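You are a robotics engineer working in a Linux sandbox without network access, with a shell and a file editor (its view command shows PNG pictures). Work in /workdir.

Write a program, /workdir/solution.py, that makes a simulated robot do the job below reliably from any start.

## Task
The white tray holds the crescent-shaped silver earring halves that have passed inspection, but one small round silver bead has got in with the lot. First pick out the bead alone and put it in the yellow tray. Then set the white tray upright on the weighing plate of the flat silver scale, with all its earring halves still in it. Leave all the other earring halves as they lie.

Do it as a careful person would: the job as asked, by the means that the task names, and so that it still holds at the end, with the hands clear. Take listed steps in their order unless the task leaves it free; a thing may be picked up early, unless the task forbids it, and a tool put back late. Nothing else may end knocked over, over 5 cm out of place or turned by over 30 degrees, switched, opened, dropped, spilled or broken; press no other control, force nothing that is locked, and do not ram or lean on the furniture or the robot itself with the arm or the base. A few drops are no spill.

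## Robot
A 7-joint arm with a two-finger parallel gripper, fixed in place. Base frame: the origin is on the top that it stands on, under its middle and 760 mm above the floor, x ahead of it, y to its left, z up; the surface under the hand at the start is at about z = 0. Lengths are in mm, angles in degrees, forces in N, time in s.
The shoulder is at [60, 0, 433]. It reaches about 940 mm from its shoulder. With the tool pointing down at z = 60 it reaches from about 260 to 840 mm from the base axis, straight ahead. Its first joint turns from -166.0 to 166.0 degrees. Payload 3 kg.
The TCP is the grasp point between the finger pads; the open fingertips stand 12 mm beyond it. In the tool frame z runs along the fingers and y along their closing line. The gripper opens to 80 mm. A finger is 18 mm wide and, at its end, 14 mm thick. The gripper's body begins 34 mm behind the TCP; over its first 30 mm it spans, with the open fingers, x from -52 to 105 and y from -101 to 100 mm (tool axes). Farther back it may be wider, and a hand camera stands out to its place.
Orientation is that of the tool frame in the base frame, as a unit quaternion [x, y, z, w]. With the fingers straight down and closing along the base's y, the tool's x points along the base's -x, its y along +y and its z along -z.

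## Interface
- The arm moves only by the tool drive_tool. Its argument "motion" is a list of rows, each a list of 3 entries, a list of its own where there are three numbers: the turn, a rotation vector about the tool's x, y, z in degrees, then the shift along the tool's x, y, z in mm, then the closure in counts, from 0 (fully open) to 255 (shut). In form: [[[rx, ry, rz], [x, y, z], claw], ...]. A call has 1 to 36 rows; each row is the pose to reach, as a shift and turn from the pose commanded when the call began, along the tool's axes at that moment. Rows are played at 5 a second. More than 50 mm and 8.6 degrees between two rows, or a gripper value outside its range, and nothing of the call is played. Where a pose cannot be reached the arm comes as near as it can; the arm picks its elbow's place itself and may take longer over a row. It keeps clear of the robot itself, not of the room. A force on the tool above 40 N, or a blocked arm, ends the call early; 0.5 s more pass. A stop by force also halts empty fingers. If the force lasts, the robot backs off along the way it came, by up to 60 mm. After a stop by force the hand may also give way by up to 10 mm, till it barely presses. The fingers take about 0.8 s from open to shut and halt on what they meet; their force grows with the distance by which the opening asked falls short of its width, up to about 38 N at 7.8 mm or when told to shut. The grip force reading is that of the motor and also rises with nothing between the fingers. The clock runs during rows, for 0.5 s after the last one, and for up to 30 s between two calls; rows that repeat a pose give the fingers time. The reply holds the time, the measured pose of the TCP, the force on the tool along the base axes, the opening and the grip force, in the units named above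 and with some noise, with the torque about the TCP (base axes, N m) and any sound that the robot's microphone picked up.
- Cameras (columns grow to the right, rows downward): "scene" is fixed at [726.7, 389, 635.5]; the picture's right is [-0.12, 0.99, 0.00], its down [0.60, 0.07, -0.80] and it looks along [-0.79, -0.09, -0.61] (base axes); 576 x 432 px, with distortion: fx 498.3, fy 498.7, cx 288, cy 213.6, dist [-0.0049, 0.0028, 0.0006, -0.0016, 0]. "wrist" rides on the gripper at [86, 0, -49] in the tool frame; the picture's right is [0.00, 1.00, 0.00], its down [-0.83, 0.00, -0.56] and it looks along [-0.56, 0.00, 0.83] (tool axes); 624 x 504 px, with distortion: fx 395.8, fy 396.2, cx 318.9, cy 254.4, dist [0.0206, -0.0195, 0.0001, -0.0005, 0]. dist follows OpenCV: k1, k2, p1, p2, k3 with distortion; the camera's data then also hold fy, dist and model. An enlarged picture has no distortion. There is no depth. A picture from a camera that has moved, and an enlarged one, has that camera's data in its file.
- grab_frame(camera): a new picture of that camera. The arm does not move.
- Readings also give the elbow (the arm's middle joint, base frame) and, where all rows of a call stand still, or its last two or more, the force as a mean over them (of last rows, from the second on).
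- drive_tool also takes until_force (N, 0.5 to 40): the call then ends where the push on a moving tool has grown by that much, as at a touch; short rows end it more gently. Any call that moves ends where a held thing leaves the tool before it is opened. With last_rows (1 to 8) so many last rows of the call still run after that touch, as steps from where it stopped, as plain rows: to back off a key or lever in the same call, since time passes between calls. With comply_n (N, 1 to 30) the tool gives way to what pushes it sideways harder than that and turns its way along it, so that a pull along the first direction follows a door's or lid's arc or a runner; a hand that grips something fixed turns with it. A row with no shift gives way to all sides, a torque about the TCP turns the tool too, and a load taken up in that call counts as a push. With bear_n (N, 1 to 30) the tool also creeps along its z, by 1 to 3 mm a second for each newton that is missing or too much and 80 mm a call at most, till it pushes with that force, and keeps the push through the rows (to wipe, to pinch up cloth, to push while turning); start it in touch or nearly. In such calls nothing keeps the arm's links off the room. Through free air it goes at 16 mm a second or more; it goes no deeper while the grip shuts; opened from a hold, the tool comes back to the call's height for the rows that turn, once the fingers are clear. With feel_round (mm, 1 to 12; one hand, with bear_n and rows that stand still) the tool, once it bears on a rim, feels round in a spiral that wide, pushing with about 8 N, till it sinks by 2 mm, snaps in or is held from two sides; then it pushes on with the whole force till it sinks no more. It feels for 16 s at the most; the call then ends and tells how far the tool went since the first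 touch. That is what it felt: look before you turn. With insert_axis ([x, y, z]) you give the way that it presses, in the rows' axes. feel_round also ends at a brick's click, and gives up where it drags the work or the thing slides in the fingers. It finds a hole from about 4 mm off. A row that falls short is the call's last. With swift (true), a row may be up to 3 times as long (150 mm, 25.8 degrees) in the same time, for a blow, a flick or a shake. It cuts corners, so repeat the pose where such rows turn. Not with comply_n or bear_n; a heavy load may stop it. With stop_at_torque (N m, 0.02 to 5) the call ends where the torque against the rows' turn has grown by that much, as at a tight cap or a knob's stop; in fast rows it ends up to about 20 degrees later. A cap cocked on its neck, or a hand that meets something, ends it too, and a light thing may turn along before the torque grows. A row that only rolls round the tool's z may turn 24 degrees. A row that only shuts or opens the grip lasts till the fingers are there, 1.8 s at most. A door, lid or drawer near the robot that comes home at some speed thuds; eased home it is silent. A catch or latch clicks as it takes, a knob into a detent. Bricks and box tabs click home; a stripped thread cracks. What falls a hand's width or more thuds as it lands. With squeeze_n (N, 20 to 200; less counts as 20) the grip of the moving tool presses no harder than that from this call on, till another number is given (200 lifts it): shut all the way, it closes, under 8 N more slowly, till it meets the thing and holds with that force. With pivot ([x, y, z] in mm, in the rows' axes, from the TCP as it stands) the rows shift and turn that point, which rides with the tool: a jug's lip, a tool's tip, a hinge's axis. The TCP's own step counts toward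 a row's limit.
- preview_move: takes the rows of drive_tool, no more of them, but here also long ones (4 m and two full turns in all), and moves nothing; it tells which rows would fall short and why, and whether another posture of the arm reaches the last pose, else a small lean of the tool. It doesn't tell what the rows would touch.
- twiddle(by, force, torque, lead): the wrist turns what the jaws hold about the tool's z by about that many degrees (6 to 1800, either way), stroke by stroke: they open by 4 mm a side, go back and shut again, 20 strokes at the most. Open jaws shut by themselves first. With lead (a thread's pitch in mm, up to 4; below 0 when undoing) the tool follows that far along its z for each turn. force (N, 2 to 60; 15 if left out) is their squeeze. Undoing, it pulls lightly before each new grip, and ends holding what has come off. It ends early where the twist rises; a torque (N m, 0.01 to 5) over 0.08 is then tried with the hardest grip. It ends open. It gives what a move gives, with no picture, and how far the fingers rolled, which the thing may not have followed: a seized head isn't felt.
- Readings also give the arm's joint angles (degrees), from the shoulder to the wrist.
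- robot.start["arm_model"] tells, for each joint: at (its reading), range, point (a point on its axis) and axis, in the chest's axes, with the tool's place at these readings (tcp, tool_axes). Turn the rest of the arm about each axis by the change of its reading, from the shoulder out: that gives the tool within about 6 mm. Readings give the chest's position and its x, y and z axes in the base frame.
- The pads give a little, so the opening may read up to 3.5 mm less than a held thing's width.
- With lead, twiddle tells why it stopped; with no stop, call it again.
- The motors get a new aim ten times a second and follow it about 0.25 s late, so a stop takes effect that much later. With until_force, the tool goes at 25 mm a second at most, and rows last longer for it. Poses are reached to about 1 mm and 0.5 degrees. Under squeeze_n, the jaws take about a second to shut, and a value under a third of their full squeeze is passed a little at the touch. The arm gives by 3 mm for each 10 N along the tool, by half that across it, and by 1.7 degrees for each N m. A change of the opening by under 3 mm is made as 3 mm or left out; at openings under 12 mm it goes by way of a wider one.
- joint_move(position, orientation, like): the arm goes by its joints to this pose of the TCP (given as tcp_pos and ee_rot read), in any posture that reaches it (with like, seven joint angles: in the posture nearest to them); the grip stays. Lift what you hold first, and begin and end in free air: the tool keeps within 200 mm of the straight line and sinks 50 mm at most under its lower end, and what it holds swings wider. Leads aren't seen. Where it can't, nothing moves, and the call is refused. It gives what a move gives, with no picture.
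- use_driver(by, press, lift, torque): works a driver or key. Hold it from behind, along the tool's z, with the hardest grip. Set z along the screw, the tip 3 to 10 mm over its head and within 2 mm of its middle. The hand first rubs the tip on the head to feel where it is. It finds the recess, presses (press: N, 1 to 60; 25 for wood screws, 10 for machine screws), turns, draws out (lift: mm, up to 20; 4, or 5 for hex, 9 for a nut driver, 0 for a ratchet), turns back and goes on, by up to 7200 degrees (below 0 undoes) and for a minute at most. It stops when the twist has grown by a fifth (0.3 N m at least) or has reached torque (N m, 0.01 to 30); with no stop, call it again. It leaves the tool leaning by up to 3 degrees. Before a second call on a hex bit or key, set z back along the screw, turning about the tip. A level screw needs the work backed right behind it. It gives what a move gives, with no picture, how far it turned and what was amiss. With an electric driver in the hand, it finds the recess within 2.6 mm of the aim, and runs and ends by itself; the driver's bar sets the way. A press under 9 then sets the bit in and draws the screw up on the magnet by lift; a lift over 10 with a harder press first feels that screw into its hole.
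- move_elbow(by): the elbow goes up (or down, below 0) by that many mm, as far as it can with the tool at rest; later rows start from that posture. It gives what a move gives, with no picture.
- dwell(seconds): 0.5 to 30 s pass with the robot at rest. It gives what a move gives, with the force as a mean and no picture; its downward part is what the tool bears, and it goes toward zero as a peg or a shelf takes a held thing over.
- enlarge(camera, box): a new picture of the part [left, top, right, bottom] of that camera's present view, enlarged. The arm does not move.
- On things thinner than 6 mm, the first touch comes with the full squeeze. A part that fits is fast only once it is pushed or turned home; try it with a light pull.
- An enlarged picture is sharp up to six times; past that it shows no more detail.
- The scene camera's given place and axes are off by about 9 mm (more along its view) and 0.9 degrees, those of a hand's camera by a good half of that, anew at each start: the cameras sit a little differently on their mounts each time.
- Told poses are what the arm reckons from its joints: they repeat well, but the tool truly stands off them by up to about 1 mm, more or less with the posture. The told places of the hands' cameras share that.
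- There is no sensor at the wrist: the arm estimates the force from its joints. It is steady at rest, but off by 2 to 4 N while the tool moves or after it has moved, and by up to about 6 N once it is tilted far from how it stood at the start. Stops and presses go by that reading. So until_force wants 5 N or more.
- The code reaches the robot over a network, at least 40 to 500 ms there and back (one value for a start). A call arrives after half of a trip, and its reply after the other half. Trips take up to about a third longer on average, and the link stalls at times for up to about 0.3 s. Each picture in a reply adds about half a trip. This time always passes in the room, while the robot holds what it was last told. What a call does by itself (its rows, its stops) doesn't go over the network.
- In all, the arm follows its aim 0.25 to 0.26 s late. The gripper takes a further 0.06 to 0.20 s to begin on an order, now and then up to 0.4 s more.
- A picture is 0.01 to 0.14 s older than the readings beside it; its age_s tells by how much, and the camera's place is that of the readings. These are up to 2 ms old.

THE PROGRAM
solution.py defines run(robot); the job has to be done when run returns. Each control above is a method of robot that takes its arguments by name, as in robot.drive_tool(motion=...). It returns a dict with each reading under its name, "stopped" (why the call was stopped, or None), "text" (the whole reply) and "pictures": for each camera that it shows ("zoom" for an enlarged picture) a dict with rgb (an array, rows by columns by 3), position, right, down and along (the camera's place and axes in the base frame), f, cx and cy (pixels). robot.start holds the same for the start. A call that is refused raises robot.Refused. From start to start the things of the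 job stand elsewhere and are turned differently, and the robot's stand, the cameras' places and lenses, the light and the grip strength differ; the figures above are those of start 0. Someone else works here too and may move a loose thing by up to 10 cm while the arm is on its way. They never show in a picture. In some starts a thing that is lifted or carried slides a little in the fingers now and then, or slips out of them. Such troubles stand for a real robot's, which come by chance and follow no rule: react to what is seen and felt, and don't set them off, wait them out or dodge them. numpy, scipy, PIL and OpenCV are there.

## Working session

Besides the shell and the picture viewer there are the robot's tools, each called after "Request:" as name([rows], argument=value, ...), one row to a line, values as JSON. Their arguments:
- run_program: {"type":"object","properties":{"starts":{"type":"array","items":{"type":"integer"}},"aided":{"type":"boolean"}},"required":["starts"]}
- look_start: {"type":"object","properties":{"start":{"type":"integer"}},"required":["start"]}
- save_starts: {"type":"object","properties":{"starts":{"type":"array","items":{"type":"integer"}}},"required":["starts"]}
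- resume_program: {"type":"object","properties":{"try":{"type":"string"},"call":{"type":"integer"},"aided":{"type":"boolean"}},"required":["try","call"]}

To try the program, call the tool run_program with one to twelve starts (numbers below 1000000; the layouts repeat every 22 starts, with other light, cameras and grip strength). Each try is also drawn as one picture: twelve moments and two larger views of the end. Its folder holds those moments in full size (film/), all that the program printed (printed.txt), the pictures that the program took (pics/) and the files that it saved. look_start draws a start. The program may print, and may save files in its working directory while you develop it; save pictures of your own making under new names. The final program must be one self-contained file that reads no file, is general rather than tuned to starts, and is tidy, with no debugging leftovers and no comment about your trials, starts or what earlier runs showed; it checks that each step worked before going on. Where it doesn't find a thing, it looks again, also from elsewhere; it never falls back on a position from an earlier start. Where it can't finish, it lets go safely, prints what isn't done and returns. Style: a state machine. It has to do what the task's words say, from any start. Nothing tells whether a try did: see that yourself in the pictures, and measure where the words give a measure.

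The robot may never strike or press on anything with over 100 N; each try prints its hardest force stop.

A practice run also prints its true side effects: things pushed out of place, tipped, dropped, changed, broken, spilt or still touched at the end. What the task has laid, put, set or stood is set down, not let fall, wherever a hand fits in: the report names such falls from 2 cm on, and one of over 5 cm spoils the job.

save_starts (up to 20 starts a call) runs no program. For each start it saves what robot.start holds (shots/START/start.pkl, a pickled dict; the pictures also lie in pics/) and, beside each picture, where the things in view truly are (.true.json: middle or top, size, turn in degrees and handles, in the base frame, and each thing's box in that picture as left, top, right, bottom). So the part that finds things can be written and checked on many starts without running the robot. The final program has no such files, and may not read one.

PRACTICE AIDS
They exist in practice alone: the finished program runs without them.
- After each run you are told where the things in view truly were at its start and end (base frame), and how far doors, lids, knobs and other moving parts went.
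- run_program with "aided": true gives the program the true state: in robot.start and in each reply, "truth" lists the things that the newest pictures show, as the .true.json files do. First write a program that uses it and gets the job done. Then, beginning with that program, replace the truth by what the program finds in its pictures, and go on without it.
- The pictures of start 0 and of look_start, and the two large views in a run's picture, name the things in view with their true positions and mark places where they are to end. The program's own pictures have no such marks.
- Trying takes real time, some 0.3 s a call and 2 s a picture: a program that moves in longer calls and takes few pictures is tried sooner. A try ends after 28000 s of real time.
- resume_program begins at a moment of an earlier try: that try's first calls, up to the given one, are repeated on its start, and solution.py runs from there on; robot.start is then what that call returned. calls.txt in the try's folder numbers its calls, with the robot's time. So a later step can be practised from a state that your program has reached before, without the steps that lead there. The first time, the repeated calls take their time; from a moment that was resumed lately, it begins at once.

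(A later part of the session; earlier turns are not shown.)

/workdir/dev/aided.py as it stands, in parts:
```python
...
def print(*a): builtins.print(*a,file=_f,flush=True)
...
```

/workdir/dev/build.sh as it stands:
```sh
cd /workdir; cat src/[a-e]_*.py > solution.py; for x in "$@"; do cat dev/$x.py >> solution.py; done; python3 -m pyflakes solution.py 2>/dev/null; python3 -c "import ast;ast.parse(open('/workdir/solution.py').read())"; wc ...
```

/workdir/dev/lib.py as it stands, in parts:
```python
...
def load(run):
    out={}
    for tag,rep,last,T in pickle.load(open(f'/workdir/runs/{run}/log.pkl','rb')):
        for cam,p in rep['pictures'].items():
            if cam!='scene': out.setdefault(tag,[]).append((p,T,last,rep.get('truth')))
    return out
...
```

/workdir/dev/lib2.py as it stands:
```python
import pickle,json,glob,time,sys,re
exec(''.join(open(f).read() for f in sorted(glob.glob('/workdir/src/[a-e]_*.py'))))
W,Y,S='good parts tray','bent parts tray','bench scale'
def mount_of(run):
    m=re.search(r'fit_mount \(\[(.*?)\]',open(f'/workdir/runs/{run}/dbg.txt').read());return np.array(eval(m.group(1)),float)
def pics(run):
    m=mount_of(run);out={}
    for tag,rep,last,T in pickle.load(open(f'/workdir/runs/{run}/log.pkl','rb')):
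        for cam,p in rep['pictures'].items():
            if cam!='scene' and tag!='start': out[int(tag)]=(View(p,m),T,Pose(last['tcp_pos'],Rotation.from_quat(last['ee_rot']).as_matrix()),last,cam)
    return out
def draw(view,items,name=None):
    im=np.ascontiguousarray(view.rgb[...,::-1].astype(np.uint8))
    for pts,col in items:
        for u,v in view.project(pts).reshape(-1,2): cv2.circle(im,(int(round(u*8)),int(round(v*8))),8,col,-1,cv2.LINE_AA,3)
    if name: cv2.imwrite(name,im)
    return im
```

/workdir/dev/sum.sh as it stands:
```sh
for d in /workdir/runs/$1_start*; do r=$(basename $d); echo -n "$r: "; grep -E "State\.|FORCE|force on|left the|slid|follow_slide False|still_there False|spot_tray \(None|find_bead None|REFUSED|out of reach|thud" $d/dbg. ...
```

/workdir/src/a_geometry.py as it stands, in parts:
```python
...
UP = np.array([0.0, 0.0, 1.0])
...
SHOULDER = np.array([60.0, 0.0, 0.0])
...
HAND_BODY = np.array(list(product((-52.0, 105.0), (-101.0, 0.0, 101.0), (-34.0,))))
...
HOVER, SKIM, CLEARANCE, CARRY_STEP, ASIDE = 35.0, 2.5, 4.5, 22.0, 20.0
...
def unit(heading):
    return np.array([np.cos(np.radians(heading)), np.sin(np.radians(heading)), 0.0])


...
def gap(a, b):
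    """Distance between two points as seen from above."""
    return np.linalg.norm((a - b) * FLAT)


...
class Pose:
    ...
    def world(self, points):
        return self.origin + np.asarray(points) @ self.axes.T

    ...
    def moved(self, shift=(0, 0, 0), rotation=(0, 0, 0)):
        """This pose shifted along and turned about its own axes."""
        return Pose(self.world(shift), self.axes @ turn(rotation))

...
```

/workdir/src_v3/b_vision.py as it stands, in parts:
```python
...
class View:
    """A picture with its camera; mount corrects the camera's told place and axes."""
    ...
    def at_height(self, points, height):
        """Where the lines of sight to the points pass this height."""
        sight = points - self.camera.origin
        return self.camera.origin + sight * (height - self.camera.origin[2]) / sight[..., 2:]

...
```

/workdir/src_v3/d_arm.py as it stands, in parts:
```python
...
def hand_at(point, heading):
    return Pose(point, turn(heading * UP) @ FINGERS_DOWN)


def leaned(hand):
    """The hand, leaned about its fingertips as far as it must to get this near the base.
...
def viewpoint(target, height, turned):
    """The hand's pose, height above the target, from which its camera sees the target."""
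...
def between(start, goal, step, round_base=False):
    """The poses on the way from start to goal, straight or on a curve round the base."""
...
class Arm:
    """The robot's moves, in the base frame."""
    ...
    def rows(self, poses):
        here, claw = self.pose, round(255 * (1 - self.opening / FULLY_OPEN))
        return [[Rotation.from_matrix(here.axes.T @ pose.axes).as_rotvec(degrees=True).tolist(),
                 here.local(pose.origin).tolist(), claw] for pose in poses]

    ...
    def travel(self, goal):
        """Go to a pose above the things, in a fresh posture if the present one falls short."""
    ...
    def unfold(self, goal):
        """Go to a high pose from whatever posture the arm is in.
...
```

Request:
run_program(starts=[211,204,208,213,224,246])

```text
start 211: the program ran to its end; ended at 107 s after 88 calls; force stops 0; side effects: none; picture: runs/044_start211/film.png
truly, at the start (base frame, mm): silver bead middle [269.0, 181.0, 9.0], turned 45.0 degrees; bent parts tray middle [354.0, 269.0, 10.0], turned 43.0 degrees; good parts tray middle [269.0, 177.0, 10.0], turned 48.0 degrees; bench scale pan top [446.0, 97.0, 18.0], turned 47.0 degrees; bench scale tare button middle [560.0, 66.0, 19.0], slid to -0.0 (shut 0.0, open 2.0); steel weighing dish middle [605.0, 145.0, 15.0], turned 45.0 degrees; bench scale middle [460.0, 85.0, 9.0], turned 47.0 degrees; tweezers leaf middle [404.0, -23.0, 4.0], turned to -0.0 degrees (shut 0.0, open 6.0); steel tweezers middle [394.0, -20.0, 4.0], turned 123.0 degrees; parts shovel middle [536.0, 283.0, 7.0], turned -23.0 degrees; rings drawer middle [734.0, 316.0, 126.0], slid to 0.0 (shut 0.0, open 105.0); seconds drawer middle [734.0, 316.0, 74.0], slid to 0.0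 (shut 0.0, open 105.0); beads drawer middle [666.0, 383.0, 126.0], slid to 0.0 (shut 0.0, open 105.0); copper ring middle [709.0, 321.0, 13.0], turned -25.0 degrees; small parts chest middle [669.0, 386.0, 108.0], turned -45.0 degrees; copper drawer middle [734.0, 316.0, 22.0], slid to 0.0 (shut 0.0, open 105.0)
truly, at the end (base frame, mm): silver bead middle [354.0, 268.0, 9.0], turned 15.0 degrees; bent parts tray middle [354.0, 269.0, 10.0], turned 43.0 degrees; good parts tray middle [447.0, 97.0, 28.0], turned 47.0 degrees; bench scale pan top [446.0, 97.0, 18.0], turned 47.0 degrees; bench scale tare button middle [560.0, 66.0, 19.0], slid to -0.0 (shut 0.0, open 2.0); steel weighing dish middle [605.0, 145.0, 15.0], turned 45.0 degrees; set-aside earring half middle [431.0, 61.0, 23.0], turned 44.0 degrees; bench scale middle [460.0, 85.0, 9.0], turned 47.0 degrees; set-aside earring half middle [451.0, 138.0, 23.0], turned -96.0 degrees; set-aside earring half middle [412.0, 75.0, 23.0], turned 114.0 degrees; set-aside earring half middle [406.0, 98.0, 23.0], turned -166.0 degrees; tweezers leaf middle [404.0, -23.0, 4.0], turned to -0.0 degrees (shut 0.0, open 6.0); steel tweezers middle [394.0, -20.0, 4.0], turned 123.0 degrees; parts shovel middle [536.0, 283.0, 7.0], turned -23.0 degrees; seconds drawer middle [734.0, 316.0, 74.0], slid to 0.0 (shut 0.0, open 105.0); beads drawer middle [666.0, 383.0, 126.0], slid to 0.0 (shut 0.0, open 105.0)
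truly, parts that move: bench scale tare button slides from 0 (shut) to 2 (open) mm: -0 at the start, -0 to -0 on the way, -0 at the end; tweezers leaf turns from 0 (shut) to 6 (open) degrees: -0 at the start, -0 to -0 on the way, -0 at the end; rings drawer slides from 0 (shut) to 105 (open) mm: 0 at the start, 0 to 0 on the way, 0 at the end; seconds drawer slides from 0 (shut) to 105 (open) mm: 0 at the start, 0 to 0 on the way, 0 at the end; beads drawer slides from 0 (shut) to 105 (open) mm: 0 at the start, 0 to 0 on the way, 0 at the end; copper drawer slides from 0 (shut) to 105 (open) mm: 0 at the start, 0 to 0 on the way, 0 at the end; recast drawer slides from 0 (shut) to 105 (open) mm: 0 at the start, 0 to 0 on the way, 0 at the end; black drawer slides from 0 (shut) to 105 (open) mm: 0 at the start, 0 to 0 on the way, 0 at the end
Done.

start 204: the program ran to its end; ended at 124 s after 78 calls; force stops 0; side effects: none; picture: runs/044_start204/film.png
truly, at the start (base frame, mm): silver bead middle [304.0, 216.0, 9.0], turned 45.0 degrees; bent parts tray middle [389.0, 304.0, 10.0], turned 43.0 degrees; good parts tray middle [304.0, 212.0, 10.0], turned 48.0 degrees; bench scale pan top [482.0, 132.0, 18.0], turned 47.0 degrees; recast drawer middle [635.0, 486.0, 178.0], slid to 0.0 (shut 0.0, open 105.0); bent drawer middle [702.0, 419.0, 178.0], slid to 0.0 (shut 0.0, open 105.0); samples drawer middle [635.0, 486.0, 126.0], slid to 0.0 (shut 0.0, open 105.0); beads drawer middle [702.0, 419.0, 126.0], slid to 0.0 (shut 0.0, open 105.0); parts shovel middle [572.0, 318.0, 7.0], turned -23.0 degrees; rose drawer middle [769.0, 351.0, 178.0], slid to 0.0 (shut 0.0, open 105.0); small parts chest middle [704.0, 421.0, 108.0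], turned -45.0 degrees; gold drawer middle [635.0, 486.0, 74.0], slid to 0.0 (shut 0.0, open 105.0); black drawer middle [702.0, 419.0, 74.0], slid to 0.0 (shut 0.0, open 105.0); set-aside earring half middle [308.0, 253.0, 5.0], turned -95.0 degrees; rings drawer middle [769.0, 351.0, 126.0], slid to 0.0 (shut 0.0, open 105.0); bench scale middle [495.0, 120.0, 9.0], turned 47.0 degrees
truly, at the end (base frame, mm): silver bead middle [441.0, 303.0, 9.0], turned 84.0 degrees; bent parts tray middle [444.0, 302.0, 10.0], turned 42.0 degrees; good parts tray middle [481.0, 133.0, 28.0], turned 47.0 degrees; bench scale pan top [482.0, 132.0, 18.0], turned 47.0 degrees; bench scale tare button middle [595.0, 102.0, 19.0], slid to -0.0 (shut 0.0, open 2.0); steel weighing dish middle [640.0, 180.0, 15.0], turned 45.0 degrees; bench scale middle [495.0, 120.0, 9.0], turned 47.0 degrees; set-aside earring half middle [485.0, 174.0, 23.0], turned -96.0 degrees; set-aside earring half middle [465.0, 97.0, 23.0], turned 44.0 degrees; set-aside earring half middle [446.0, 111.0, 23.0], turned 114.0 degrees; set-aside earring half middle [440.0, 135.0, 23.0], turned -165.0 degrees; seconds drawer middle [769.0, 351.0, 74.0], slid to 0.0 (shut 0.0, open 105.0); parts shovel middle [572.0, 318.0, 7.0], turned -23.0 degrees; tweezers leaf middle [439.0, 12.0, 4.0], turned to -0.0 degrees (shut 0.0, open 6.0); steel tweezers middle [430.0, 15.0, 4.0], turned 123.0 degrees; small parts chest middle [704.0, 421.0, 108.0], turned -45.0 degrees
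truly, parts that move: recast drawer slides from 0 (shut) to 105 (open) mm: 0 at the start, 0 to 0 on the way, 0 at the end; bent drawer slides from 0 (shut) to 105 (open) mm: 0 at the start, 0 to 0 on the way, 0 at the end; samples drawer slides from 0 (shut) to 105 (open) mm: 0 at the start, 0 to 0 on the way, 0 at the end; beads drawer slides from 0 (shut) to 105 (open) mm: 0 at the start, 0 to 0 on the way, 0 at the end; rose drawer slides from 0 (shut) to 105 (open) mm: 0 at the start, 0 to 0 on the way, 0 at the end; gold drawer slides from 0 (shut) to 105 (open) mm: 0 at the start, 0 to 0 on the way, 0 at the end; black drawer slides from 0 (shut) to 105 (open) mm: 0 at the start, 0 to 0 on the way, 0 at the end; rings drawer slides from 0 (shut) to 105 (open) mm: 0 at the start, 0 to 0 on the way, 0 at the end
Done.

start 208: the program ran to its end; ended at 89 s after 74 calls; force stops 0; side effects: none; picture: runs/044_start208/film.png
truly, at the start (base frame, mm): silver bead middle [304.0, 216.0, 9.0], turned 45.0 degrees; bent parts tray middle [389.0, 304.0, 10.0], turned 43.0 degrees; good parts tray middle [304.0, 212.0, 10.0], turned 48.0 degrees; bench scale pan top [482.0, 132.0, 18.0], turned 47.0 degrees; set-aside earring half middle [308.0, 253.0, 5.0], turned -95.0 degrees; magnifying glass middle [364.0, 442.0, 9.0], turned 60.0 degrees; broken parts tray middle [230.0, 286.0, 10.0], turned 41.0 degrees; set-aside earring half middle [289.0, 175.0, 5.0], turned 45.0 degrees; parts shovel middle [572.0, 318.0, 7.0], turned -23.0 degrees; recast drawer middle [635.0, 486.0, 178.0], slid to 0.0 (shut 0.0, open 105.0); samples drawer middle [635.0, 486.0, 126.0], slid to 0.0 (shut 0.0, open 105.0); bench scale middle [495.0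, 120.0, 9.0], turned 47.0 degrees; lid middle [520.0, 583.0, 51.0], turned 49.0 degrees; gold drawer middle [635.0, 486.0, 74.0], slid to 0.0 (shut 0.0, open 105.0); beads drawer middle [702.0, 419.0, 126.0], slid to 0.0 (shut 0.0, open 105.0); packing box middle [520.0, 583.0, 26.0], turned 49.0 degrees
truly, at the end (base frame, mm): silver bead middle [389.0, 304.0, 9.0], turned 48.0 degrees; bent parts tray middle [389.0, 304.0, 10.0], turned 43.0 degrees; good parts tray middle [484.0, 134.0, 28.0], turned 47.0 degrees; bench scale pan top [482.0, 132.0, 18.0], turned 47.0 degrees; bench scale tare button middle [595.0, 102.0, 19.0], slid to -0.0 (shut 0.0, open 2.0); steel weighing dish middle [640.0, 180.0, 15.0], turned 45.0 degrees; set-aside earring half middle [467.0, 97.0, 23.0], turned 44.0 degrees; bench scale middle [495.0, 120.0, 9.0], turned 47.0 degrees; set-aside earring half middle [489.0, 174.0, 23.0], turned -96.0 degrees; set-aside earring half middle [449.0, 112.0, 23.0], turned 114.0 degrees; set-aside earring half middle [444.0, 134.0, 23.0], turned -164.0 degrees; tweezers leaf middle [439.0, 12.0, 4.0], turned to -0.0 degrees (shut 0.0, open 6.0); steel tweezers middle [430.0, 15.0, 4.0], turned 123.0 degrees; parts shovel middle [572.0, 318.0, 7.0], turned -23.0 degrees; seconds drawer middle [769.0, 351.0, 74.0], slid to 0.0 (shut 0.0, open 105.0); beads drawer middle [702.0, 419.0, 126.0], slid to 0.0 (shut 0.0, open 105.0)
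truly, parts that move: recast drawer slides from 0 (shut) to 105 (open) mm: 0 at the start, 0 to 0 on the way, 0 at the end; samples drawer slides from 0 (shut) to 105 (open) mm: 0 at the start, 0 to 0 on the way, 0 at the end; gold drawer slides from 0 (shut) to 105 (open) mm: 0 at the start, 0 to 0 on the way, 0 at the end; beads drawer slides from 0 (shut) to 105 (open) mm: 0 at the start, 0 to 0 on the way, 0 at the end; bench scale tare button slides from 0 (shut) to 2 (open) mm: -0 at the start, -0 to -0 on the way, -0 at the end; tweezers leaf turns from 0 (shut) to 6 (open) degrees: -0 at the start, -0 to -0 on the way, -0 at the end; plated drawer slides from 0 (shut) to 105 (open) mm: 0 at the start, 0 to 0 on the way, 0 at the end; seconds drawer slides from 0 (shut) to 105 (open) mm: 0 at the start, 0 to 0 on the way, 0 at the end
Done.

start 213: the program ran to its end; ended at 91 s after 70 calls; force stops 0; side effects: none; picture: runs/044_start213/film.png
truly, at the start (base frame, mm): silver bead middle [269.0, 181.0, 9.0], turned 45.0 degrees; bent parts tray middle [354.0, 269.0, 10.0], turned 43.0 degrees; good parts tray middle [269.0, 177.0, 10.0], turned 48.0 degrees; bench scale pan top [446.0, 97.0, 18.0], turned 47.0 degrees; magnifying glass middle [329.0, 407.0, 9.0], turned 60.0 degrees; recast drawer middle [599.0, 451.0, 178.0], slid to 0.0 (shut 0.0, open 105.0); set-aside earring half middle [272.0, 218.0, 5.0], turned -95.0 degrees; broken parts tray middle [195.0, 251.0, 10.0], turned 41.0 degrees; samples drawer middle [599.0, 451.0, 126.0], slid to 0.0 (shut 0.0, open 105.0); lid middle [484.0, 548.0, 51.0], turned 49.0 degrees; parts shovel middle [536.0, 283.0, 7.0], turned -23.0 degrees; gold drawer middle [599.0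, 451.0, 74.0], slid to 0.0 (shut 0.0, open 105.0); set-aside earring half middle [253.0, 140.0, 5.0], turned 45.0 degrees; packing box middle [484.0, 548.0, 26.0], turned 49.0 degrees; bent drawer middle [666.0, 383.0, 178.0], slid to 0.0 (shut 0.0, open 105.0); beads drawer middle [666.0, 383.0, 126.0], slid to 0.0 (shut 0.0, open 105.0)
truly, at the end (base frame, mm): silver bead middle [353.0, 275.0, 9.0], turned -27.0 degrees; bent parts tray middle [354.0, 269.0, 10.0], turned 43.0 degrees; good parts tray middle [447.0, 99.0, 28.0], turned 47.0 degrees; bench scale pan top [446.0, 97.0, 18.0], turned 47.0 degrees; bench scale tare button middle [560.0, 66.0, 19.0], slid to -0.0 (shut 0.0, open 2.0); steel weighing dish middle [605.0, 145.0, 15.0], turned 45.0 degrees; rose drawer middle [734.0, 316.0, 178.0], slid to 0.0 (shut 0.0, open 105.0); bench scale middle [460.0, 85.0, 9.0], turned 47.0 degrees; set-aside earring half middle [431.0, 62.0, 23.0], turned 44.0 degrees; set-aside earring half middle [451.0, 140.0, 23.0], turned -96.0 degrees; set-aside earring half middle [412.0, 76.0, 23.0], turned 114.0 degrees; rings drawer middle [734.0, 316.0, 126.0], slid to 0.0 (shut 0.0, open 105.0); set-aside earring half middle [406.0, 100.0, 23.0], turned -166.0 degrees; bent drawer middle [666.0, 383.0, 178.0], slid to 0.0 (shut 0.0, open 105.0); tweezers leaf middle [404.0, -23.0, 4.0], turned to -0.0 degrees (shut 0.0, open 6.0); steel tweezers middle [394.0, -20.0, 4.0], turned 123.0 degrees
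truly, parts that move: recast drawer slides from 0 (shut) to 105 (open) mm: 0 at the start, 0 to 0 on the way, 0 at the end; samples drawer slides from 0 (shut) to 105 (open) mm: 0 at the start, 0 to 0 on the way, 0 at the end; gold drawer slides from 0 (shut) to 105 (open) mm: 0 at the start, 0 to 0 on the way, 0 at the end; bent drawer slides from 0 (shut) to 105 (open) mm: 0 at the start, 0 to 0 on the way, 0 at the end; beads drawer slides from 0 (shut) to 105 (open) mm: 0 at the start, 0 to 0 on the way, 0 at the end; rose drawer slides from 0 (shut) to 105 (open) mm: 0 at the start, 0 to 0 on the way, 0 at the end; bench scale tare button slides from 0 (shut) to 2 (open) mm: -0 at the start, -0 to -0 on the way, -0 at the end; tweezers leaf turns from 0 (shut) to 6 (open) degrees: -0 at the start, -0 to -0 on the way, -0 at the end
Done.

start 224: the program ran to its end; ended at 34 s after 27 calls; force stops 0; side effects: none; picture: runs/044_start224/film.png
truly, at the start (base frame, mm): silver bead middle [181.0, -198.0, 9.0], turned -45.0 degrees; bent parts tray middle [273.0, -314.0, 10.0], turned 143.0 degrees; good parts tray middle [177.0, -198.0, 10.0], turned -42.0 degrees; bench scale pan top [97.0, -376.0, 18.0], turned -43.0 degrees; magnifying glass middle [407.0, -258.0, 9.0], turned -30.0 degrees; recast drawer middle [451.0, -528.0, 178.0], slid to 0.0 (shut 0.0, open 105.0); lid middle [548.0, -413.0, 51.0], turned -41.0 degrees; samples drawer middle [451.0, -528.0, 126.0], slid to 0.0 (shut 0.0, open 105.0); packing box middle [548.0, -413.0, 26.0], turned -41.0 degrees; gold drawer middle [451.0, -528.0, 74.0], slid to 0.0 (shut 0.0, open 105.0); gold-plated ring middle [433.0, -480.0, 13.0], turned 178.0 degrees; bent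 drawer middle [384.0, -595.0, 178.0], slid to 0.0 (shut 0.0, open 105.0); plated drawer middle [451.0, -528.0, 22.0], slid to 0.0 (shut 0.0, open 105.0); parts shovel middle [283.0, -466.0, 7.0], turned -113.0 degrees; beads drawer middle [384.0, -595.0, 126.0], slid to 0.0 (shut 0.0, open 105.0); broken parts tray middle [251.0, -124.0, 10.0], turned -49.0 degrees
truly, at the end (base frame, mm): silver bead middle [182.0, -199.0, 9.0], turned -46.0 degrees; bent parts tray middle [273.0, -314.0, 10.0], turned 143.0 degrees; good parts tray middle [177.0, -198.0, 10.0], turned -42.0 degrees; bench scale pan top [97.0, -376.0, 18.0], turned -43.0 degrees; set-aside earring half middle [218.0, -201.0, 5.0], turned 175.0 degrees; set-aside earring half middle [140.0, -183.0, 5.0], turned -45.0 degrees; set-aside earring half middle [154.0, -164.0, 5.0], turned 25.0 degrees; set-aside earring half middle [178.0, -157.0, 5.0], turned 105.0 degrees; broken parts tray middle [251.0, -124.0, 10.0], turned -49.0 degrees; bench scale middle [85.0, -389.0, 9.0], turned -43.0 degrees; tweezers leaf middle [-23.0, -333.0, 4.0], turned to -0.0 degrees (shut 0.0, open 6.0); steel tweezers middle [-20.0, -323.0, 4.0], turned 33.0 degrees; magnifying glass middle [407.0, -258.0, 9.0], turned -30.0 degrees; parts shovel middle [283.0, -466.0, 7.0], turned -113.0 degrees; rejected broken earring half middle [-117.0, -248.0, 1.0], turned 85.0 degrees; bench scale tare button middle [67.0, -489.0, 19.0], slid to -0.0 (shut 0.0, open 2.0)
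truly, parts that move: recast drawer slides from 0 (shut) to 105 (open) mm: 0 at the start, 0 to 0 on the way, 0 at the end; samples drawer slides from 0 (shut) to 105 (open) mm: 0 at the start, 0 to 0 on the way, 0 at the end; gold drawer slides from 0 (shut) to 105 (open) mm: 0 at the start, 0 to 0 on the way, 0 at the end; bent drawer slides from 0 (shut) to 105 (open) mm: 0 at the start, 0 to 0 on the way, 0 at the end; plated drawer slides from 0 (shut) to 105 (open) mm: 0 at the start, 0 to 0 on the way, 0 at the end; beads drawer slides from 0 (shut) to 105 (open) mm: 0 at the start, 0 to 0 on the way, 0 at the end; bench scale tare button slides from 0 (shut) to 2 (open) mm: -0 at the start, -0 to -0 on the way, -0 at the end; tweezers leaf turns from 0 (shut) to 6 (open) degrees: -0 at the start, -0 to -0 on the way, -0 at the end
Stopped: 'NoneType' object has no attribute 'origin'.
Not done: the bead is not in the yellow tray; the white tray is not on the scale.

start 246: the program ran to its end; ended at 141 s after 100 calls; force stops 0; side effects: none; picture: runs/044_start246/film.png
truly, at the start (base frame, mm): silver bead middle [181.0, -198.0, 9.0], turned -45.0 degrees; bent parts tray middle [273.0, -314.0, 10.0], turned 143.0 degrees; good parts tray middle [177.0, -198.0, 10.0], turned -42.0 degrees; bench scale pan top [97.0, -376.0, 18.0], turned -43.0 degrees; bench scale middle [85.0, -389.0, 9.0], turned -43.0 degrees; bent drawer middle [383.0, -596.0, 178.0], slid to 0.0 (shut 0.0, open 105.0); recast drawer middle [451.0, -528.0, 178.0], slid to 0.0 (shut 0.0, open 105.0); parts shovel middle [283.0, -466.0, 7.0], turned -113.0 degrees; set-aside earring half middle [218.0, -202.0, 5.0], turned 175.0 degrees; bench scale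 tare button middle [66.0, -489.0, 19.0], slid to -0.0 (shut 0.0, open 2.0); set-aside earring half middle [140.0, -183.0, 5.0], turned -45.0 degrees; silver bead middle [375.0, -588.0, 121.0], turned -45.0 degrees; steel weighing dish middle [145.0, -534.0, 15.0], turned -45.0 degrees; set-aside earring half middle [154.0, -164.0, 5.0], turned 25.0 degrees; beads drawer middle [383.0, -596.0, 126.0], slid to 0.0 (shut 0.0, open 105.0); set-aside earring half middle [177.0, -157.0, 5.0], turned 105.0 degrees
truly, at the end (base frame, mm): silver bead middle [269.0, -319.0, 9.0], turned -11.0 degrees; bent parts tray middle [273.0, -314.0, 10.0], turned 143.0 degrees; good parts tray middle [97.0, -377.0, 28.0], turned -133.0 degrees; bench scale pan top [97.0, -376.0, 18.0], turned -43.0 degrees; bench scale tare button middle [66.0, -489.0, 19.0], slid to -0.0 (shut 0.0, open 2.0); set-aside earring half middle [92.0, -418.0, 23.0], turned 84.0 degrees; bench scale middle [85.0, -389.0, 9.0], turned -43.0 degrees; steel weighing dish middle [145.0, -534.0, 15.0], turned -45.0 degrees; set-aside earring half middle [137.0, -379.0, 23.0], turned 14.0 degrees; set-aside earring half middle [112.0, -341.0, 23.0], turned -136.0 degrees; set-aside earring half middle [131.0, -355.0, 23.0], turned -66.0 degrees; tweezers leaf middle [-23.0, -333.0, 4.0], turned to -0.0 degrees (shut 0.0, open 6.0); steel tweezers middle [-20.0, -323.0, 4.0], turned 33.0 degrees; rejected broken earring half middle [-116.0, -258.0, 1.0], turned 155.0 degrees; parts shovel middle [283.0, -466.0, 7.0], turned -113.0 degrees; rejected broken earring half middle [-118.0, -248.0, 1.0], turned 85.0 degrees
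truly, parts that move: bent drawer slides from 0 (shut) to 105 (open) mm: 0 at the start, 0 to 0 on the way, 0 at the end; recast drawer slides from 0 (shut) to 105 (open) mm: 0 at the start, 0 to 0 on the way, 0 at the end; bench scale tare button slides from 0 (shut) to 2 (open) mm: -0 at the start, -0 to -0 on the way, -0 at the end; beads drawer slides from 0 (shut) to 105 (open) mm: 0 at the start, 0 to 0 on the way, 0 at the end; samples drawer slides from 0 (shut) to 105 (open) mm: 0 at the start, 0 to 0 on the way, 0 at the end; tweezers leaf turns from 0 (shut) to 6 (open) degrees: -0 at the start, -0 to -0 on the way, -0 at the end; gold drawer slides from 0 (shut) to 105 (open) mm: 0 at the start, 0 to 0 on the way, 0 at the end; plated drawer slides from 0 (shut) to 105 (open) mm: 0 at the start, 0 to 0 on the way, 0 at the end
Done.
```

```bash
cd /workdir; sh dev/sum.sh 044 | cut -c1-500; for d in runs/044*; do grep -E "spot \(|find_bead \[" $d/dbg.txt | tr -s ' ' | tr '\n' ';'; echo; done
```

```text
044_start204: .. PICK_BEAD PLACE_BEAD PICK_BEAD PLACE_BEAD still_there False PLACE_BEAD CHECK_BEAD FIND_SCALE tray follow_slide True CHECK_TRAY DONE 
044_start208: .. PICK_BEAD find_bead None FIND_BEAD PICK_BEAD PLACE_BEAD bead tray follow_slide True CHECK_TRAY DONE 
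044_start211: .. PICK_BEAD find_bead None FIND_BEAD PICK_BEAD F F FIND_BEAD PICK_BEAD PLACE_BEAD bead tray follow_slide True CHECK_TRAY DONE 
044_start213: .. PICK_BEAD PLACE_BEAD bead tray follow_slide True F CHECK_TRAY DONE 
044_start224: .. PICK_BEAD PLACE_BEAD F F 
044_start246: .. PICK_BEAD PLACE_BEAD find_bead None find_bead None PICK_BEAD MAKE_ROOM FIND_BEAD find_bead None find_bead None bead tray follow_slide True F F CHECK_TRAY OOR OOR DONE 
 25.1 find_bead [303.2, 216.6, 8.5] ; 28.7 find_bead [302.7, 216.6, 8.5] ; 35.6 spot (19, 30, 0); 43.3 find_bead [293.9, 247.6, 8.5] ; 49.2 find_bead [294.4, 248.1, 8.5] ; 73.9 find_bead [440.2, 303.0, 8.5] ;
 21.3 find_bead [303.1, 216.4, 8.5] ; 25.7 find_bead [330.7, 228.6, 8.5] ; 28.2 find_bead [330.7, 228.6, 8.5] ; 33.3 spot (-34, -1, 0); 40.0 find_bead [281.2, 185.0, 8.5] ; 42.8 find_bead [280.2, 184.5, 8.5] ; 57.0 find_bead [388.7, 303.2, 8.5] ;
 21.5 find_bead [268.1, 181.1, 8.5] ; 26.3 find_bead [274.3, 151.1, 8.5] ; 29.2 find_bead [274.3, 151.6, 8.5] ; 36.8 find_bead [273.4, 150.0, 8.5] ; 46.6 spot (-12, 30, 0); 53.7 find_bead [282.4, 170.9, 8.5] ; 57.2 find_bead [282.4, 170.4, 8.5] ; 71.0 find_bead [352.7, 267.6, 8.5] ;
 21.3 find_bead [268.2, 181.4, 8.5] ; 23.2 find_bead [267.7, 180.9, 8.5] ; 29.4 spot (45, 8, 0); 35.5 find_bead [292.7, 205.3, 8.5] ; 39.6 find_bead [292.7, 205.3, 8.5] ; 55.0 find_bead [352.7, 275.2, 8.5] ;
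 19.3 find_bead [181.2, -197.4, 8.5] ; 21.4 find_bead [181.2, -197.4, 8.5] ; 27.2 spot (5, 31, 0);
 18.9 find_bead [181.1, -196.9, 8.5] ; 21.8 find_bead [180.6, -197.9, 8.5] ; 27.9 spot (5, -31, 0); 44.4 find_bead [158.8, -223.8, 8.5] ; 81.3 find_bead [170.0, -240.8, 8.5] ;100.7 find_bead [269.3, -319.2, 8.5] ;
```

```bash
cd /workdir; tail -7 runs/044_start224/dbg.txt | cut -c1-130; echo; awk '/find_yellow/{f=1} f' runs/044_start211/dbg.txt | cut -c1-150 | head -66
```

```text
 27.2    pick_bead State.PLACE_BEAD 
 27.2 spot (5, 31, 0)
 29.4 drive 8 [182.0, -198.6, 17.1] -84 [-50, 46, -12, 165, -20, -29, -138] Fz -1.2 w 8.1 stopped in row 8: the force on the tool 
 30.4 drive 2 [181.9, -198.6, 17.0] -84 [-50, 46, -12, 165, -20, -30, -138] Fz -0.5 w 8.1 stopped in row 2: the force on the tool 
 30.4    feel_down False 
 31.7 drive 3 [181.9, -198.6, 17.0] -84 [-50, 46, -12, 165, -20, -30, -138] Fz -2.2 w 14.1  
 33.7 drive 7 [182.4, -202.9, 105.3] -84 [-46, 20, -25, 174, -43, -13, -124] Fz -1.7 w 14.1  

 19.4    find_yellow State.FIND_BEAD 
 21.5 drive 5 [289.2, 176.8, 110.2] -3 [44, 19, -15, 168, -37, -8, -112] Fz -1.3 w 80.1  
 21.5  pic 10
 21.5  pic 11
 21.5    spot_tray (P(268.5,176.9,0.2 h48.1 t0.1) [136]) 
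 21.5    settled P(268.3,176.9,0.0 h48.1 t0.0) 
 21.5    find_bead [268.1, 181.1, 8.5] 
 21.5    find_contents ([176] [187] [178] [206]) 
 21.5    find_bead State.PICK_BEAD 
 21.5    can_reach True 
 23.8 drive 3 [268.7, 180.8, 51.8] 1 [55, 36, -19, 164, -32, -22, -112] Fz 0.6 w 20.2  
 23.8  pic 12
 23.8    find_bead None 
 23.8    pick_bead State.FIND_BEAD 
 25.1 drive 2 [268.1, 181.6, 64.4] 1 [54, 33, -20, 166, -32, -20, -112] Fz -0.9 w 20.2  
 26.3 drive 3 [290.4, 176.9, 110.7] -2 [43, 19, -15, 168, -39, -8, -111] Fz -1.1 w 79.5  
 26.3  pic 13
 26.3  pic 14
 26.3    spot_tray (P(268.5,176.6,0.3 h48.1 t0.1) [136]) 
 26.3    settled P(268.3,176.6,0.0 h48.1 t0.0) 
 26.3    find_bead [274.3, 151.1, 8.5] 
 26.3    find_contents ([135] [167] [190] [207]) 
 26.3    find_bead State.PICK_BEAD 
 26.3    can_reach True 
 29.2 drive 4 [273.5, 150.4, 52.3] -20 [49, 37, -18, 167, -27, -24, -101] Fz 1.2 w 20.4  
 29.2  pic 15
 29.2    find_bead [274.3, 151.6, 8.5] 
 31.4 drive 9 [275.1, 151.7, 32.2] -20 [50, 42, -17, 164, -26, -27, -100] Fz 2.4 w 20.4 stopped in row 6: the force on the tool changed by as much as 
 32.6 drive 5 [275.0, 151.7, 32.2] -20 [50, 42, -18, 164, -26, -28, -100] Fz 3.9 w 20.2 stopped in row 3: the force on the tool changed by as much as 
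 32.6    feel_down False 
 33.8 drive 3 [275.0, 151.6, 32.2] -20 [50, 42, -18, 164, -26, -28, -100] Fz 3.9 w 20.2  
 33.8    pick_bead State.FIND_BEAD 
 35.3 drive 4 [273.5, 150.6, 64.2] -20 [50, 34, -19, 168, -28, -23, -101] Fz -0.4 w 20.4  
 36.8 drive 4 [290.5, 177.2, 110.1] -3 [43, 19, -16, 168, -40, -8, -109] Fz -0.9 w 79.8  
 36.8  pic 16
 36.8  pic 17
 36.8    spot_tray (P(267.5,175.5,0.2 h48.0 t0.1) [136]) 
 36.8    settled P(267.4,175.5,0.0 h48.0 t0.0) 
 36.8    find_bead [273.4, 150.0, 8.5] 
 36.8    find_contents ([134] [156] [169] [223]) 
 36.8    find_bead State.PICK_BEAD 
 36.8    can_reach True 
 39.8 drive 6 [277.8, 145.9, 51.9] -40 [45, 36, -15, 167, -22, -24, -87] Fz -0.7 w 25.8  
 41.0 drive 3 [277.7, 146.2, 52.1] -40 [45, 36, -15, 167, -22, -24, -87] Fz -1.6 w 19.6  
 41.0  pic 18
 41.0    agreed 0.52 0.8
 41.0    still_there True 
 43.5 drive 8 [278.5, 145.8, 17.6] -40 [45, 45, -14, 163, -20, -28, -86] Fz 0.6 w 19.6  
 43.5    feel_down True 
 45.4 drive 3 [278.5, 145.8, 17.6] -40 [45, 45, -14, 163, -20, -28, -86] Fz 0.7 w 8.4  
 46.6 drive 3 [277.6, 146.0, 44.9] -40 [45, 38, -15, 166, -22, -25, -86] Fz -0.9 w 8.4  
 46.6    pick_bead State.PLACE_BEAD 
 46.6 spot (-12, 30, 0)
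 47.9 drive 3 [237.8, 187.1, 45.0] -40 [52, 38, -9, 167, -16, -25, -80] Fz -0.4 w 8.4  
 49.0 drive 2 [237.1, 186.3, 33.2] -40 [52, 41, -9, 166, -16, -27, -80] Fz 1.5 w 8.4  
 50.2 drive 3 [237.0, 185.8, 33.2] -40 [52, 41, -9, 166, -16, -27, -80] Fz 0.5 w 14.3  
 50.2 FAULT injected
 51.6 drive 4 [237.7, 184.9, 64.5] -40 [52, 32, -10, 170, -18, -22, -81] Fz -1.4 w 14.3  
 53.7 drive 7 [289.2, 175.6, 110.8] -2 [44, 19, -16, 168, -41, -8, -109] Fz -0.4 w 79.8  
 53.7  pic 19
 53.7  pic 20
 53.7    spot_tray (P(267.7,175.4,0.1 h48.3 t0.1) [136]) 
 53.7    settled P(267.6,175.4,0.0 h48.3 t0.0) 
 53.7    find_bead [282.4, 170.9, 8.5] 
 53.7    find_contents ([160] [162] [177] [208]) 
 53.7    find_bead State.PICK_BEAD 
```

```bash
cd /workdir; cat > dev/probe_base.py <<'EOF'

def run(robot):
    global BASE_RADIUS
    BASE_RADIUS=0
    arm=Arm(robot)
    az=35.
    arm.unfold(viewpoint(SHOULDER+275*unit(az),110,-40))
    why=set()
    for r in (200,215,230,245,260):
        line=''
        for tw in (-40,-55,-70,-80,-90,-100,-110,-125,-140):
            h=leaned(hand_at(SHOULDER+r*unit(az)+17.2*UP,az+tw))
            if h is None: line+='   lean';continue
            d=min(gap(p,SHOULDER) for p in h.world(HAND_BODY))
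            poses=between(arm.pose,h.moved(-HOVER*UP),60.0,round_base=True)[-35:]+[h]
            t=robot.preview_move(motion=arm.rows(poses))['text']
            ok='fall short' not in t
            if not ok and len(why)<5: why.add(t[:260])
            line+=f'  {d:4.0f}'+('+' if ok else '-')
        print(r,line)
    for w in why: print(w)
EOF
sh dev/build.sh probe_base
```

```text
1190 solution.py
```

Request:
run_program(starts=[211])

```text
start 211: the program ran to its end; ended at 9 s after 28 calls; force stops 0; side effects: none; picture: runs/045_start211/film.png
truly, at the start (base frame, mm): silver bead middle [269.0, 181.0, 9.0], turned 45.0 degrees; bent parts tray middle [354.0, 269.0, 10.0], turned 43.0 degrees; good parts tray middle [269.0, 177.0, 10.0], turned 48.0 degrees; bench scale pan top [446.0, 97.0, 18.0], turned 47.0 degrees; bench scale tare button middle [560.0, 66.0, 19.0], slid to -0.0 (shut 0.0, open 2.0); steel weighing dish middle [605.0, 145.0, 15.0], turned 45.0 degrees; bench scale middle [460.0, 85.0, 9.0], turned 47.0 degrees; tweezers leaf middle [404.0, -23.0, 4.0], turned to -0.0 degrees (shut 0.0, open 6.0); steel tweezers middle [394.0, -20.0, 4.0], turned 123.0 degrees; parts shovel middle [536.0, 283.0, 7.0], turned -23.0 degrees; rings drawer middle [734.0, 316.0, 126.0], slid to 0.0 (shut 0.0, open 105.0); seconds drawer middle [734.0, 316.0, 74.0], slid to 0.0 (shut 0.0, open 105.0); beads drawer middle [666.0, 383.0, 126.0], slid to 0.0 (shut 0.0, open 105.0); copper ring middle [709.0, 321.0, 13.0], turned -25.0 degrees; small parts chest middle [669.0, 386.0, 108.0], turned -45.0 degrees; copper drawer middle [734.0, 316.0, 22.0], slid to 0.0 (shut 0.0, open 105.0)
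truly, at the end (base frame, mm): silver bead middle [269.0, 181.0, 9.0], turned 45.0 degrees; bent parts tray middle [354.0, 269.0, 10.0], turned 43.0 degrees; good parts tray middle [269.0, 177.0, 10.0], turned 48.0 degrees; bench scale pan top [446.0, 97.0, 18.0], turned 47.0 degrees; set-aside earring half middle [253.0, 140.0, 5.0], turned 45.0 degrees; set-aside earring half middle [272.0, 218.0, 5.0], turned -95.0 degrees; set-aside earring half middle [234.0, 154.0, 5.0], turned 115.0 degrees; set-aside earring half middle [228.0, 177.0, 5.0], turned -165.0 degrees; broken parts tray middle [195.0, 251.0, 10.0], turned 41.0 degrees; bench scale middle [460.0, 85.0, 9.0], turned 47.0 degrees; tweezers leaf middle [404.0, -23.0, 4.0], turned to -0.0 degrees (shut 0.0, open 6.0); steel tweezers middle [394.0, -20.0, 4.0], turned 123.0 degrees; parts shovel middle [536.0, 283.0, 7.0], turned -23.0 degrees; bench scale tare button middle [560.0, 66.0, 19.0], slid to -0.0 (shut 0.0, open 2.0); magnifying glass middle [329.0, 407.0, 9.0], turned 60.0 degrees; steel weighing dish middle [605.0, 145.0, 15.0], turned 45.0 degrees
truly, parts that move: bench scale tare button slides from 0 (shut) to 2 (open) mm: -0 at the start, -0 to -0 on the way, -0 at the end; tweezers leaf turns from 0 (shut) to 6 (open) degrees: -0 at the start, -0 to -0 on the way, -0 at the end; rings drawer slides from 0 (shut) to 105 (open) mm: 0 at the start, 0 to 0 on the way, 0 at the end; seconds drawer slides from 0 (shut) to 105 (open) mm: 0 at the start, 0 to 0 on the way, 0 at the end; beads drawer slides from 0 (shut) to 105 (open) mm: 0 at the start, 0 to 0 on the way, 0 at the end; copper drawer slides from 0 (shut) to 105 (open) mm: 0 at the start, 0 to 0 on the way, 0 at the end;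 samples drawer slides from 0 (shut) to 105 (open) mm: 0 at the start, 0 to 0 on the way, 0 at the end; gold drawer slides from 0 (shut) to 105 (open) mm: 0 at the start, 0 to 0 on the way, 0 at the end
200    111+   lean   lean   lean   lean   lean   lean   lean    62-
215    123+   108+   lean   lean   lean   lean   lean    79-    75-
230    136+   121+   lean   lean   lean   lean   lean    93-    88+
245    148+   135+   134+   140+   lean   151+   130+   106+   101+
260    161+   148+   148+   155+   167+   166+   144+   120+   115+
would fall short: row 12, 13, 14, 15, 16 (row 12: the arm would meet the robot's body; short by 4.0 mm and 4.0 degrees; no clear posture reaches the last pose from here; it does with the tool turned by [-15.0, 26.0, -3.0] degrees about the base axes)
would fall short: row 13 (row 13: the arm would meet the robot's body; short by 33.0 mm and 0.0 degrees; no clear posture reaches the last pose from here; it does with the tool turned by [-11.0, 11.0, -1.0] degrees about the base axes)
would fall short: row 12, 13, 14 (row 12: the arm would meet the robot's body; short by 8.0 mm and 7.0 degrees; no clear posture reaches the last pose from here; it does with the tool turned by [0.0, 15.0, -2.0] degrees about the base axes)
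would fall short: row 13, 14, 15 (row 13: the arm would meet the robot's body; short by 7.0 mm and 7.0 degrees; no clear posture reaches the last pose from here; it does with the tool turned by [-7.0, 13.0, -1.0] degrees about the base axes)
```

```bash
cd /workdir; cat > dev/tped.py <<'EOF'
exec(open('/workdir/dev/lib2.py').read())
ims=[]
for run in ('043_start215','043_start246'):
    L=pickle.load(open(f'/workdir/runs/{run}/log.pkl','rb'))
    v=View(L[0][1]['pictures']['scene'])
    print(v.camera.origin)
    items=[]
    for z,col in ((0,(0,0,255)),(100,(0,255,0))):
        items.append((np.array([SHOULDER+150*unit(a)+z*UP for a in range(0,360,5)]),col))
    items.append((np.array([SHOULDER+100*unit(a)+50*UP for a in range(0,360,5)]),(255,128,0)))
    ims.append(draw(v,items))
cv2.imwrite('/tmp/ped.png',cv2.resize(np.hstack(ims),None,fx=1.3,fy=1.3))
EOF
python3 dev/tped.py; grep -rn "BASE_RADIUS\|pedestal\|plinth" dev/*.py src_v1/*.py | head
```

```text
[289.8 587.5 721.5]
[-355.4 -505.8  722.7]
dev/probe_base.py:3:    global BASE_RADIUS
dev/probe_base.py:4:    BASE_RADIUS=0
```

View /tmp/ped.png

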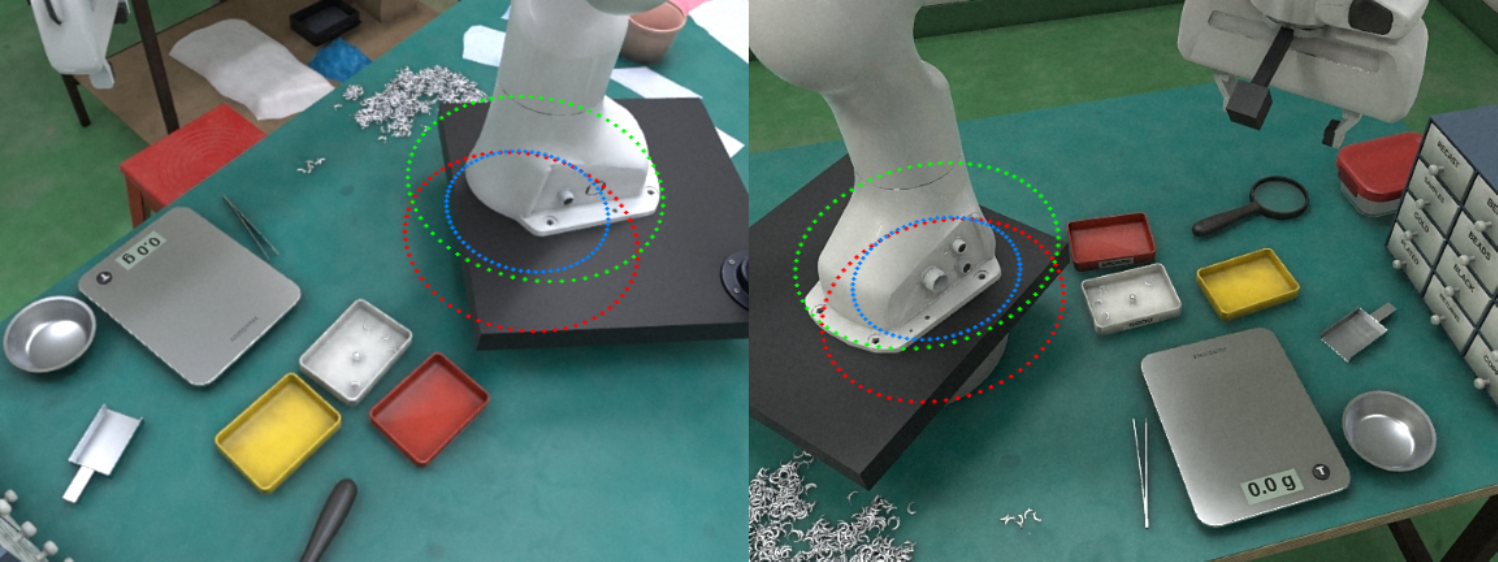

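```bash
cd /workdir; cat > dev/tped2.py <<'EOF'
exec(open('/workdir/dev/lib2.py').read())
for run,pts,off in (('043_start215',[(438,103),(477,334),(700,97),(748,325)],0),('043_start246',[(1066,250),(868,471),(975,205),(750,385)],576)):
    L=pickle.load(open(f'/workdir/runs/{run}/log.pkl','rb'))
    v=View(L[0][1]['pictures']['scene'])
    for u,w in pts:
        ray=np.r_[(np.array([u/1.3-off,w/1.3])-v.middle)/v.focus,1]
        print(run,v.at_height(v.camera.world(ray),100).round())
EOF
python3 dev/tped2.py
```

```text
043_start215 [ 157. -142.  100.]
043_start215 [160. 210. 100.]
043_start215 [-186. -130.  100.]
043_start215 [-117.  218.  100.]
043_start246 [ 133. -143.  100.]
043_start246 [-192. -141.  100.]
043_start246 [141.  -4. 100.]
043_start246 [-181.   25.  100.]
```

```bash
cd /workdir; cat > dev/probe_base.py <<'EOF'

def run(robot):
    global BASE_RADIUS
    BASE_RADIUS=0
    arm=Arm(robot)
    first=True
    for name,p0,d,head in (('+x bar',[300,170,0],[-1,0,0],-90),('+x bar',[300,-110,0],[-1,0,0],-90),('+y bar',[100,380,0],[0,-1,0],0),('+y cam',[100,380,0],[0,-1,0],-90),('+y back',[100,380,0],[0,-1,0],90),('-y bar',[130,-320,0],[0,1,0],180),('-y bar2',[30,-330,0],[0,1,0],180)):
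        p0=np.array(p0,float);d=np.array(d,float)
        g=hand_at(p0+110*UP,head)
        if first: arm.unfold(viewpoint(p0,110,-40));first=False
        arm.travel(g)
        lo,hi=0,130;last=''
        for k in range(7):
            mid=(lo+hi)/2
            h=hand_at(p0+d*mid+17.2*UP,head)
            poses=[hand_at(p0+17.2*UP,head),h]
            t=robot.preview_move(motion=arm.rows(poses))['text']
            if 'fall short' in t: hi=mid;last=t[:110]
            else: lo=mid
        print(name,(p0+d*lo).round(),last)
EOF
sh dev/build.sh probe_base
```

```text
1189 solution.py
```

Request:
run_program(starts=[211])

```text
start 211: the program ran to its end; ended at 41 s after 58 calls; force stops 0; side effects: none; picture: runs/046_start211/film.png
truly, at the start (base frame, mm): silver bead middle [269.0, 181.0, 9.0], turned 45.0 degrees; bent parts tray middle [354.0, 269.0, 10.0], turned 43.0 degrees; good parts tray middle [269.0, 177.0, 10.0], turned 48.0 degrees; bench scale pan top [446.0, 97.0, 18.0], turned 47.0 degrees; bench scale tare button middle [560.0, 66.0, 19.0], slid to -0.0 (shut 0.0, open 2.0); steel weighing dish middle [605.0, 145.0, 15.0], turned 45.0 degrees; bench scale middle [460.0, 85.0, 9.0], turned 47.0 degrees; tweezers leaf middle [404.0, -23.0, 4.0], turned to -0.0 degrees (shut 0.0, open 6.0); steel tweezers middle [394.0, -20.0, 4.0], turned 123.0 degrees; parts shovel middle [536.0, 283.0, 7.0], turned -23.0 degrees; rings drawer middle [734.0, 316.0, 126.0], slid to 0.0 (shut 0.0, open 105.0); seconds drawer middle [734.0, 316.0, 74.0], slid to 0.0 (shut 0.0, open 105.0); beads drawer middle [666.0, 383.0, 126.0], slid to 0.0 (shut 0.0, open 105.0); copper ring middle [709.0, 321.0, 13.0], turned -25.0 degrees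; small parts chest middle [669.0, 386.0, 108.0], turned -45.0 degrees; copper drawer middle [734.0, 316.0, 22.0], slid to 0.0 (shut 0.0, open 105.0)
truly, at the end (base frame, mm): silver bead middle [269.0, 181.0, 9.0], turned 45.0 degrees; bent parts tray middle [354.0, 269.0, 10.0], turned 43.0 degrees; good parts tray middle [269.0, 177.0, 10.0], turned 48.0 degrees; bench scale pan top [446.0, 97.0, 18.0], turned 47.0 degrees; open plastic bag middle [1.0, -376.0, 2.0]; unsorted sound earring half middle [67.0, -285.0, 4.0], turned -128.0 degrees; unsorted sound earring half middle [84.0, -310.0, 5.0], turned -68.0 degrees; unsorted sound earring half middle [68.0, -288.0, 1.0], turned 146.0 degrees; unsorted sound earring half middle [69.0, -278.0, 6.0], turned -53.0 degrees; unsorted sound earring half middle [78.0, -300.0, 3.0], turned -31.0 degrees; unsorted sound earring half middle [76.0, -293.0, 1.0], turned -63.0 degrees; unsorted sound earring half middle [72.0, -283.0, 4.0], turned -63.0 degrees; unsorted sound earring half middle [94.0, -313.0, 2.0], turned 171.0 degrees; unsorted sound earring half middle [91.0, -301.0, 3.0], turned -102.0 degrees; unsorted sound earring half middle [80.0, -284.0, 3.0], turned -69.0 degrees; unsorted sound earring half middle [76.0, -282.0, 3.0], turned 112.0 degrees
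truly, parts that move: bench scale tare button slides from 0 (shut) to 2 (open) mm: -0 at the start, -0 to -0 on the way, -0 at the end; tweezers leaf turns from 0 (shut) to 6 (open) degrees: -0 at the start, -0 to -0 on the way, -0 at the end; rings drawer slides from 0 (shut) to 105 (open) mm: 0 at the start, 0 to 0 on the way, 0 at the end; seconds drawer slides from 0 (shut) to 105 (open) mm: 0 at the start, 0 to 0 on the way, 0 at the end; beads drawer slides from 0 (shut) to 105 (open) mm: 0 at the start, 0 to 0 on the way, 0 at the end; copper drawer slides from 0 (shut) to 105 (open) mm: 0 at the start, 0 to 0 on the way, 0 at the end; samples drawer slides from 0 (shut) to 105 (open) mm: 0 at the start, 0 to 0 on the way, 0 at the end; gold drawer slides from 0 (shut) to 105 (open) mm: 0 at the start, 0 to 0 on the way, 0 at the end
+x bar [248. 170.   0.] would fall short: row 2 (row 2: the arm would meet the robot's body; short by 3.0 mm and 0.0 degrees; no clear
+x bar [ 263. -110.    0.] would fall short: row 2 (row 2: joint 6 at its end (1 is at the shoulder); short by 4.0 mm and 0.0 degrees; an
+y bar [100. 318.   0.] would fall short: row 2 (row 2: the arm would meet the robot's body; short by 4.0 mm and 0.0 degrees; no clear
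+y cam [100. 324.   0.] would fall short: row 2 (row 2: the arm would meet the robot's body; short by 4.0 mm and 0.0 degrees; no clear
+y back [100. 267.   0.] would fall short: row 2 (row 2: the arm would meet the robot's body; short by 4.0 mm and 0.0 degrees; no clear
-y bar [ 130. -232.    0.] would fall short: row 2 (row 2: the arm would meet the robot's body; short by 4.0 mm and 0.0 degrees; no clear
-y bar2 [  30. -232.    0.] would fall short: row 2 (row 2: the arm would meet the robot's body; short by 3.0 mm and 0.0 degrees; no clear
```

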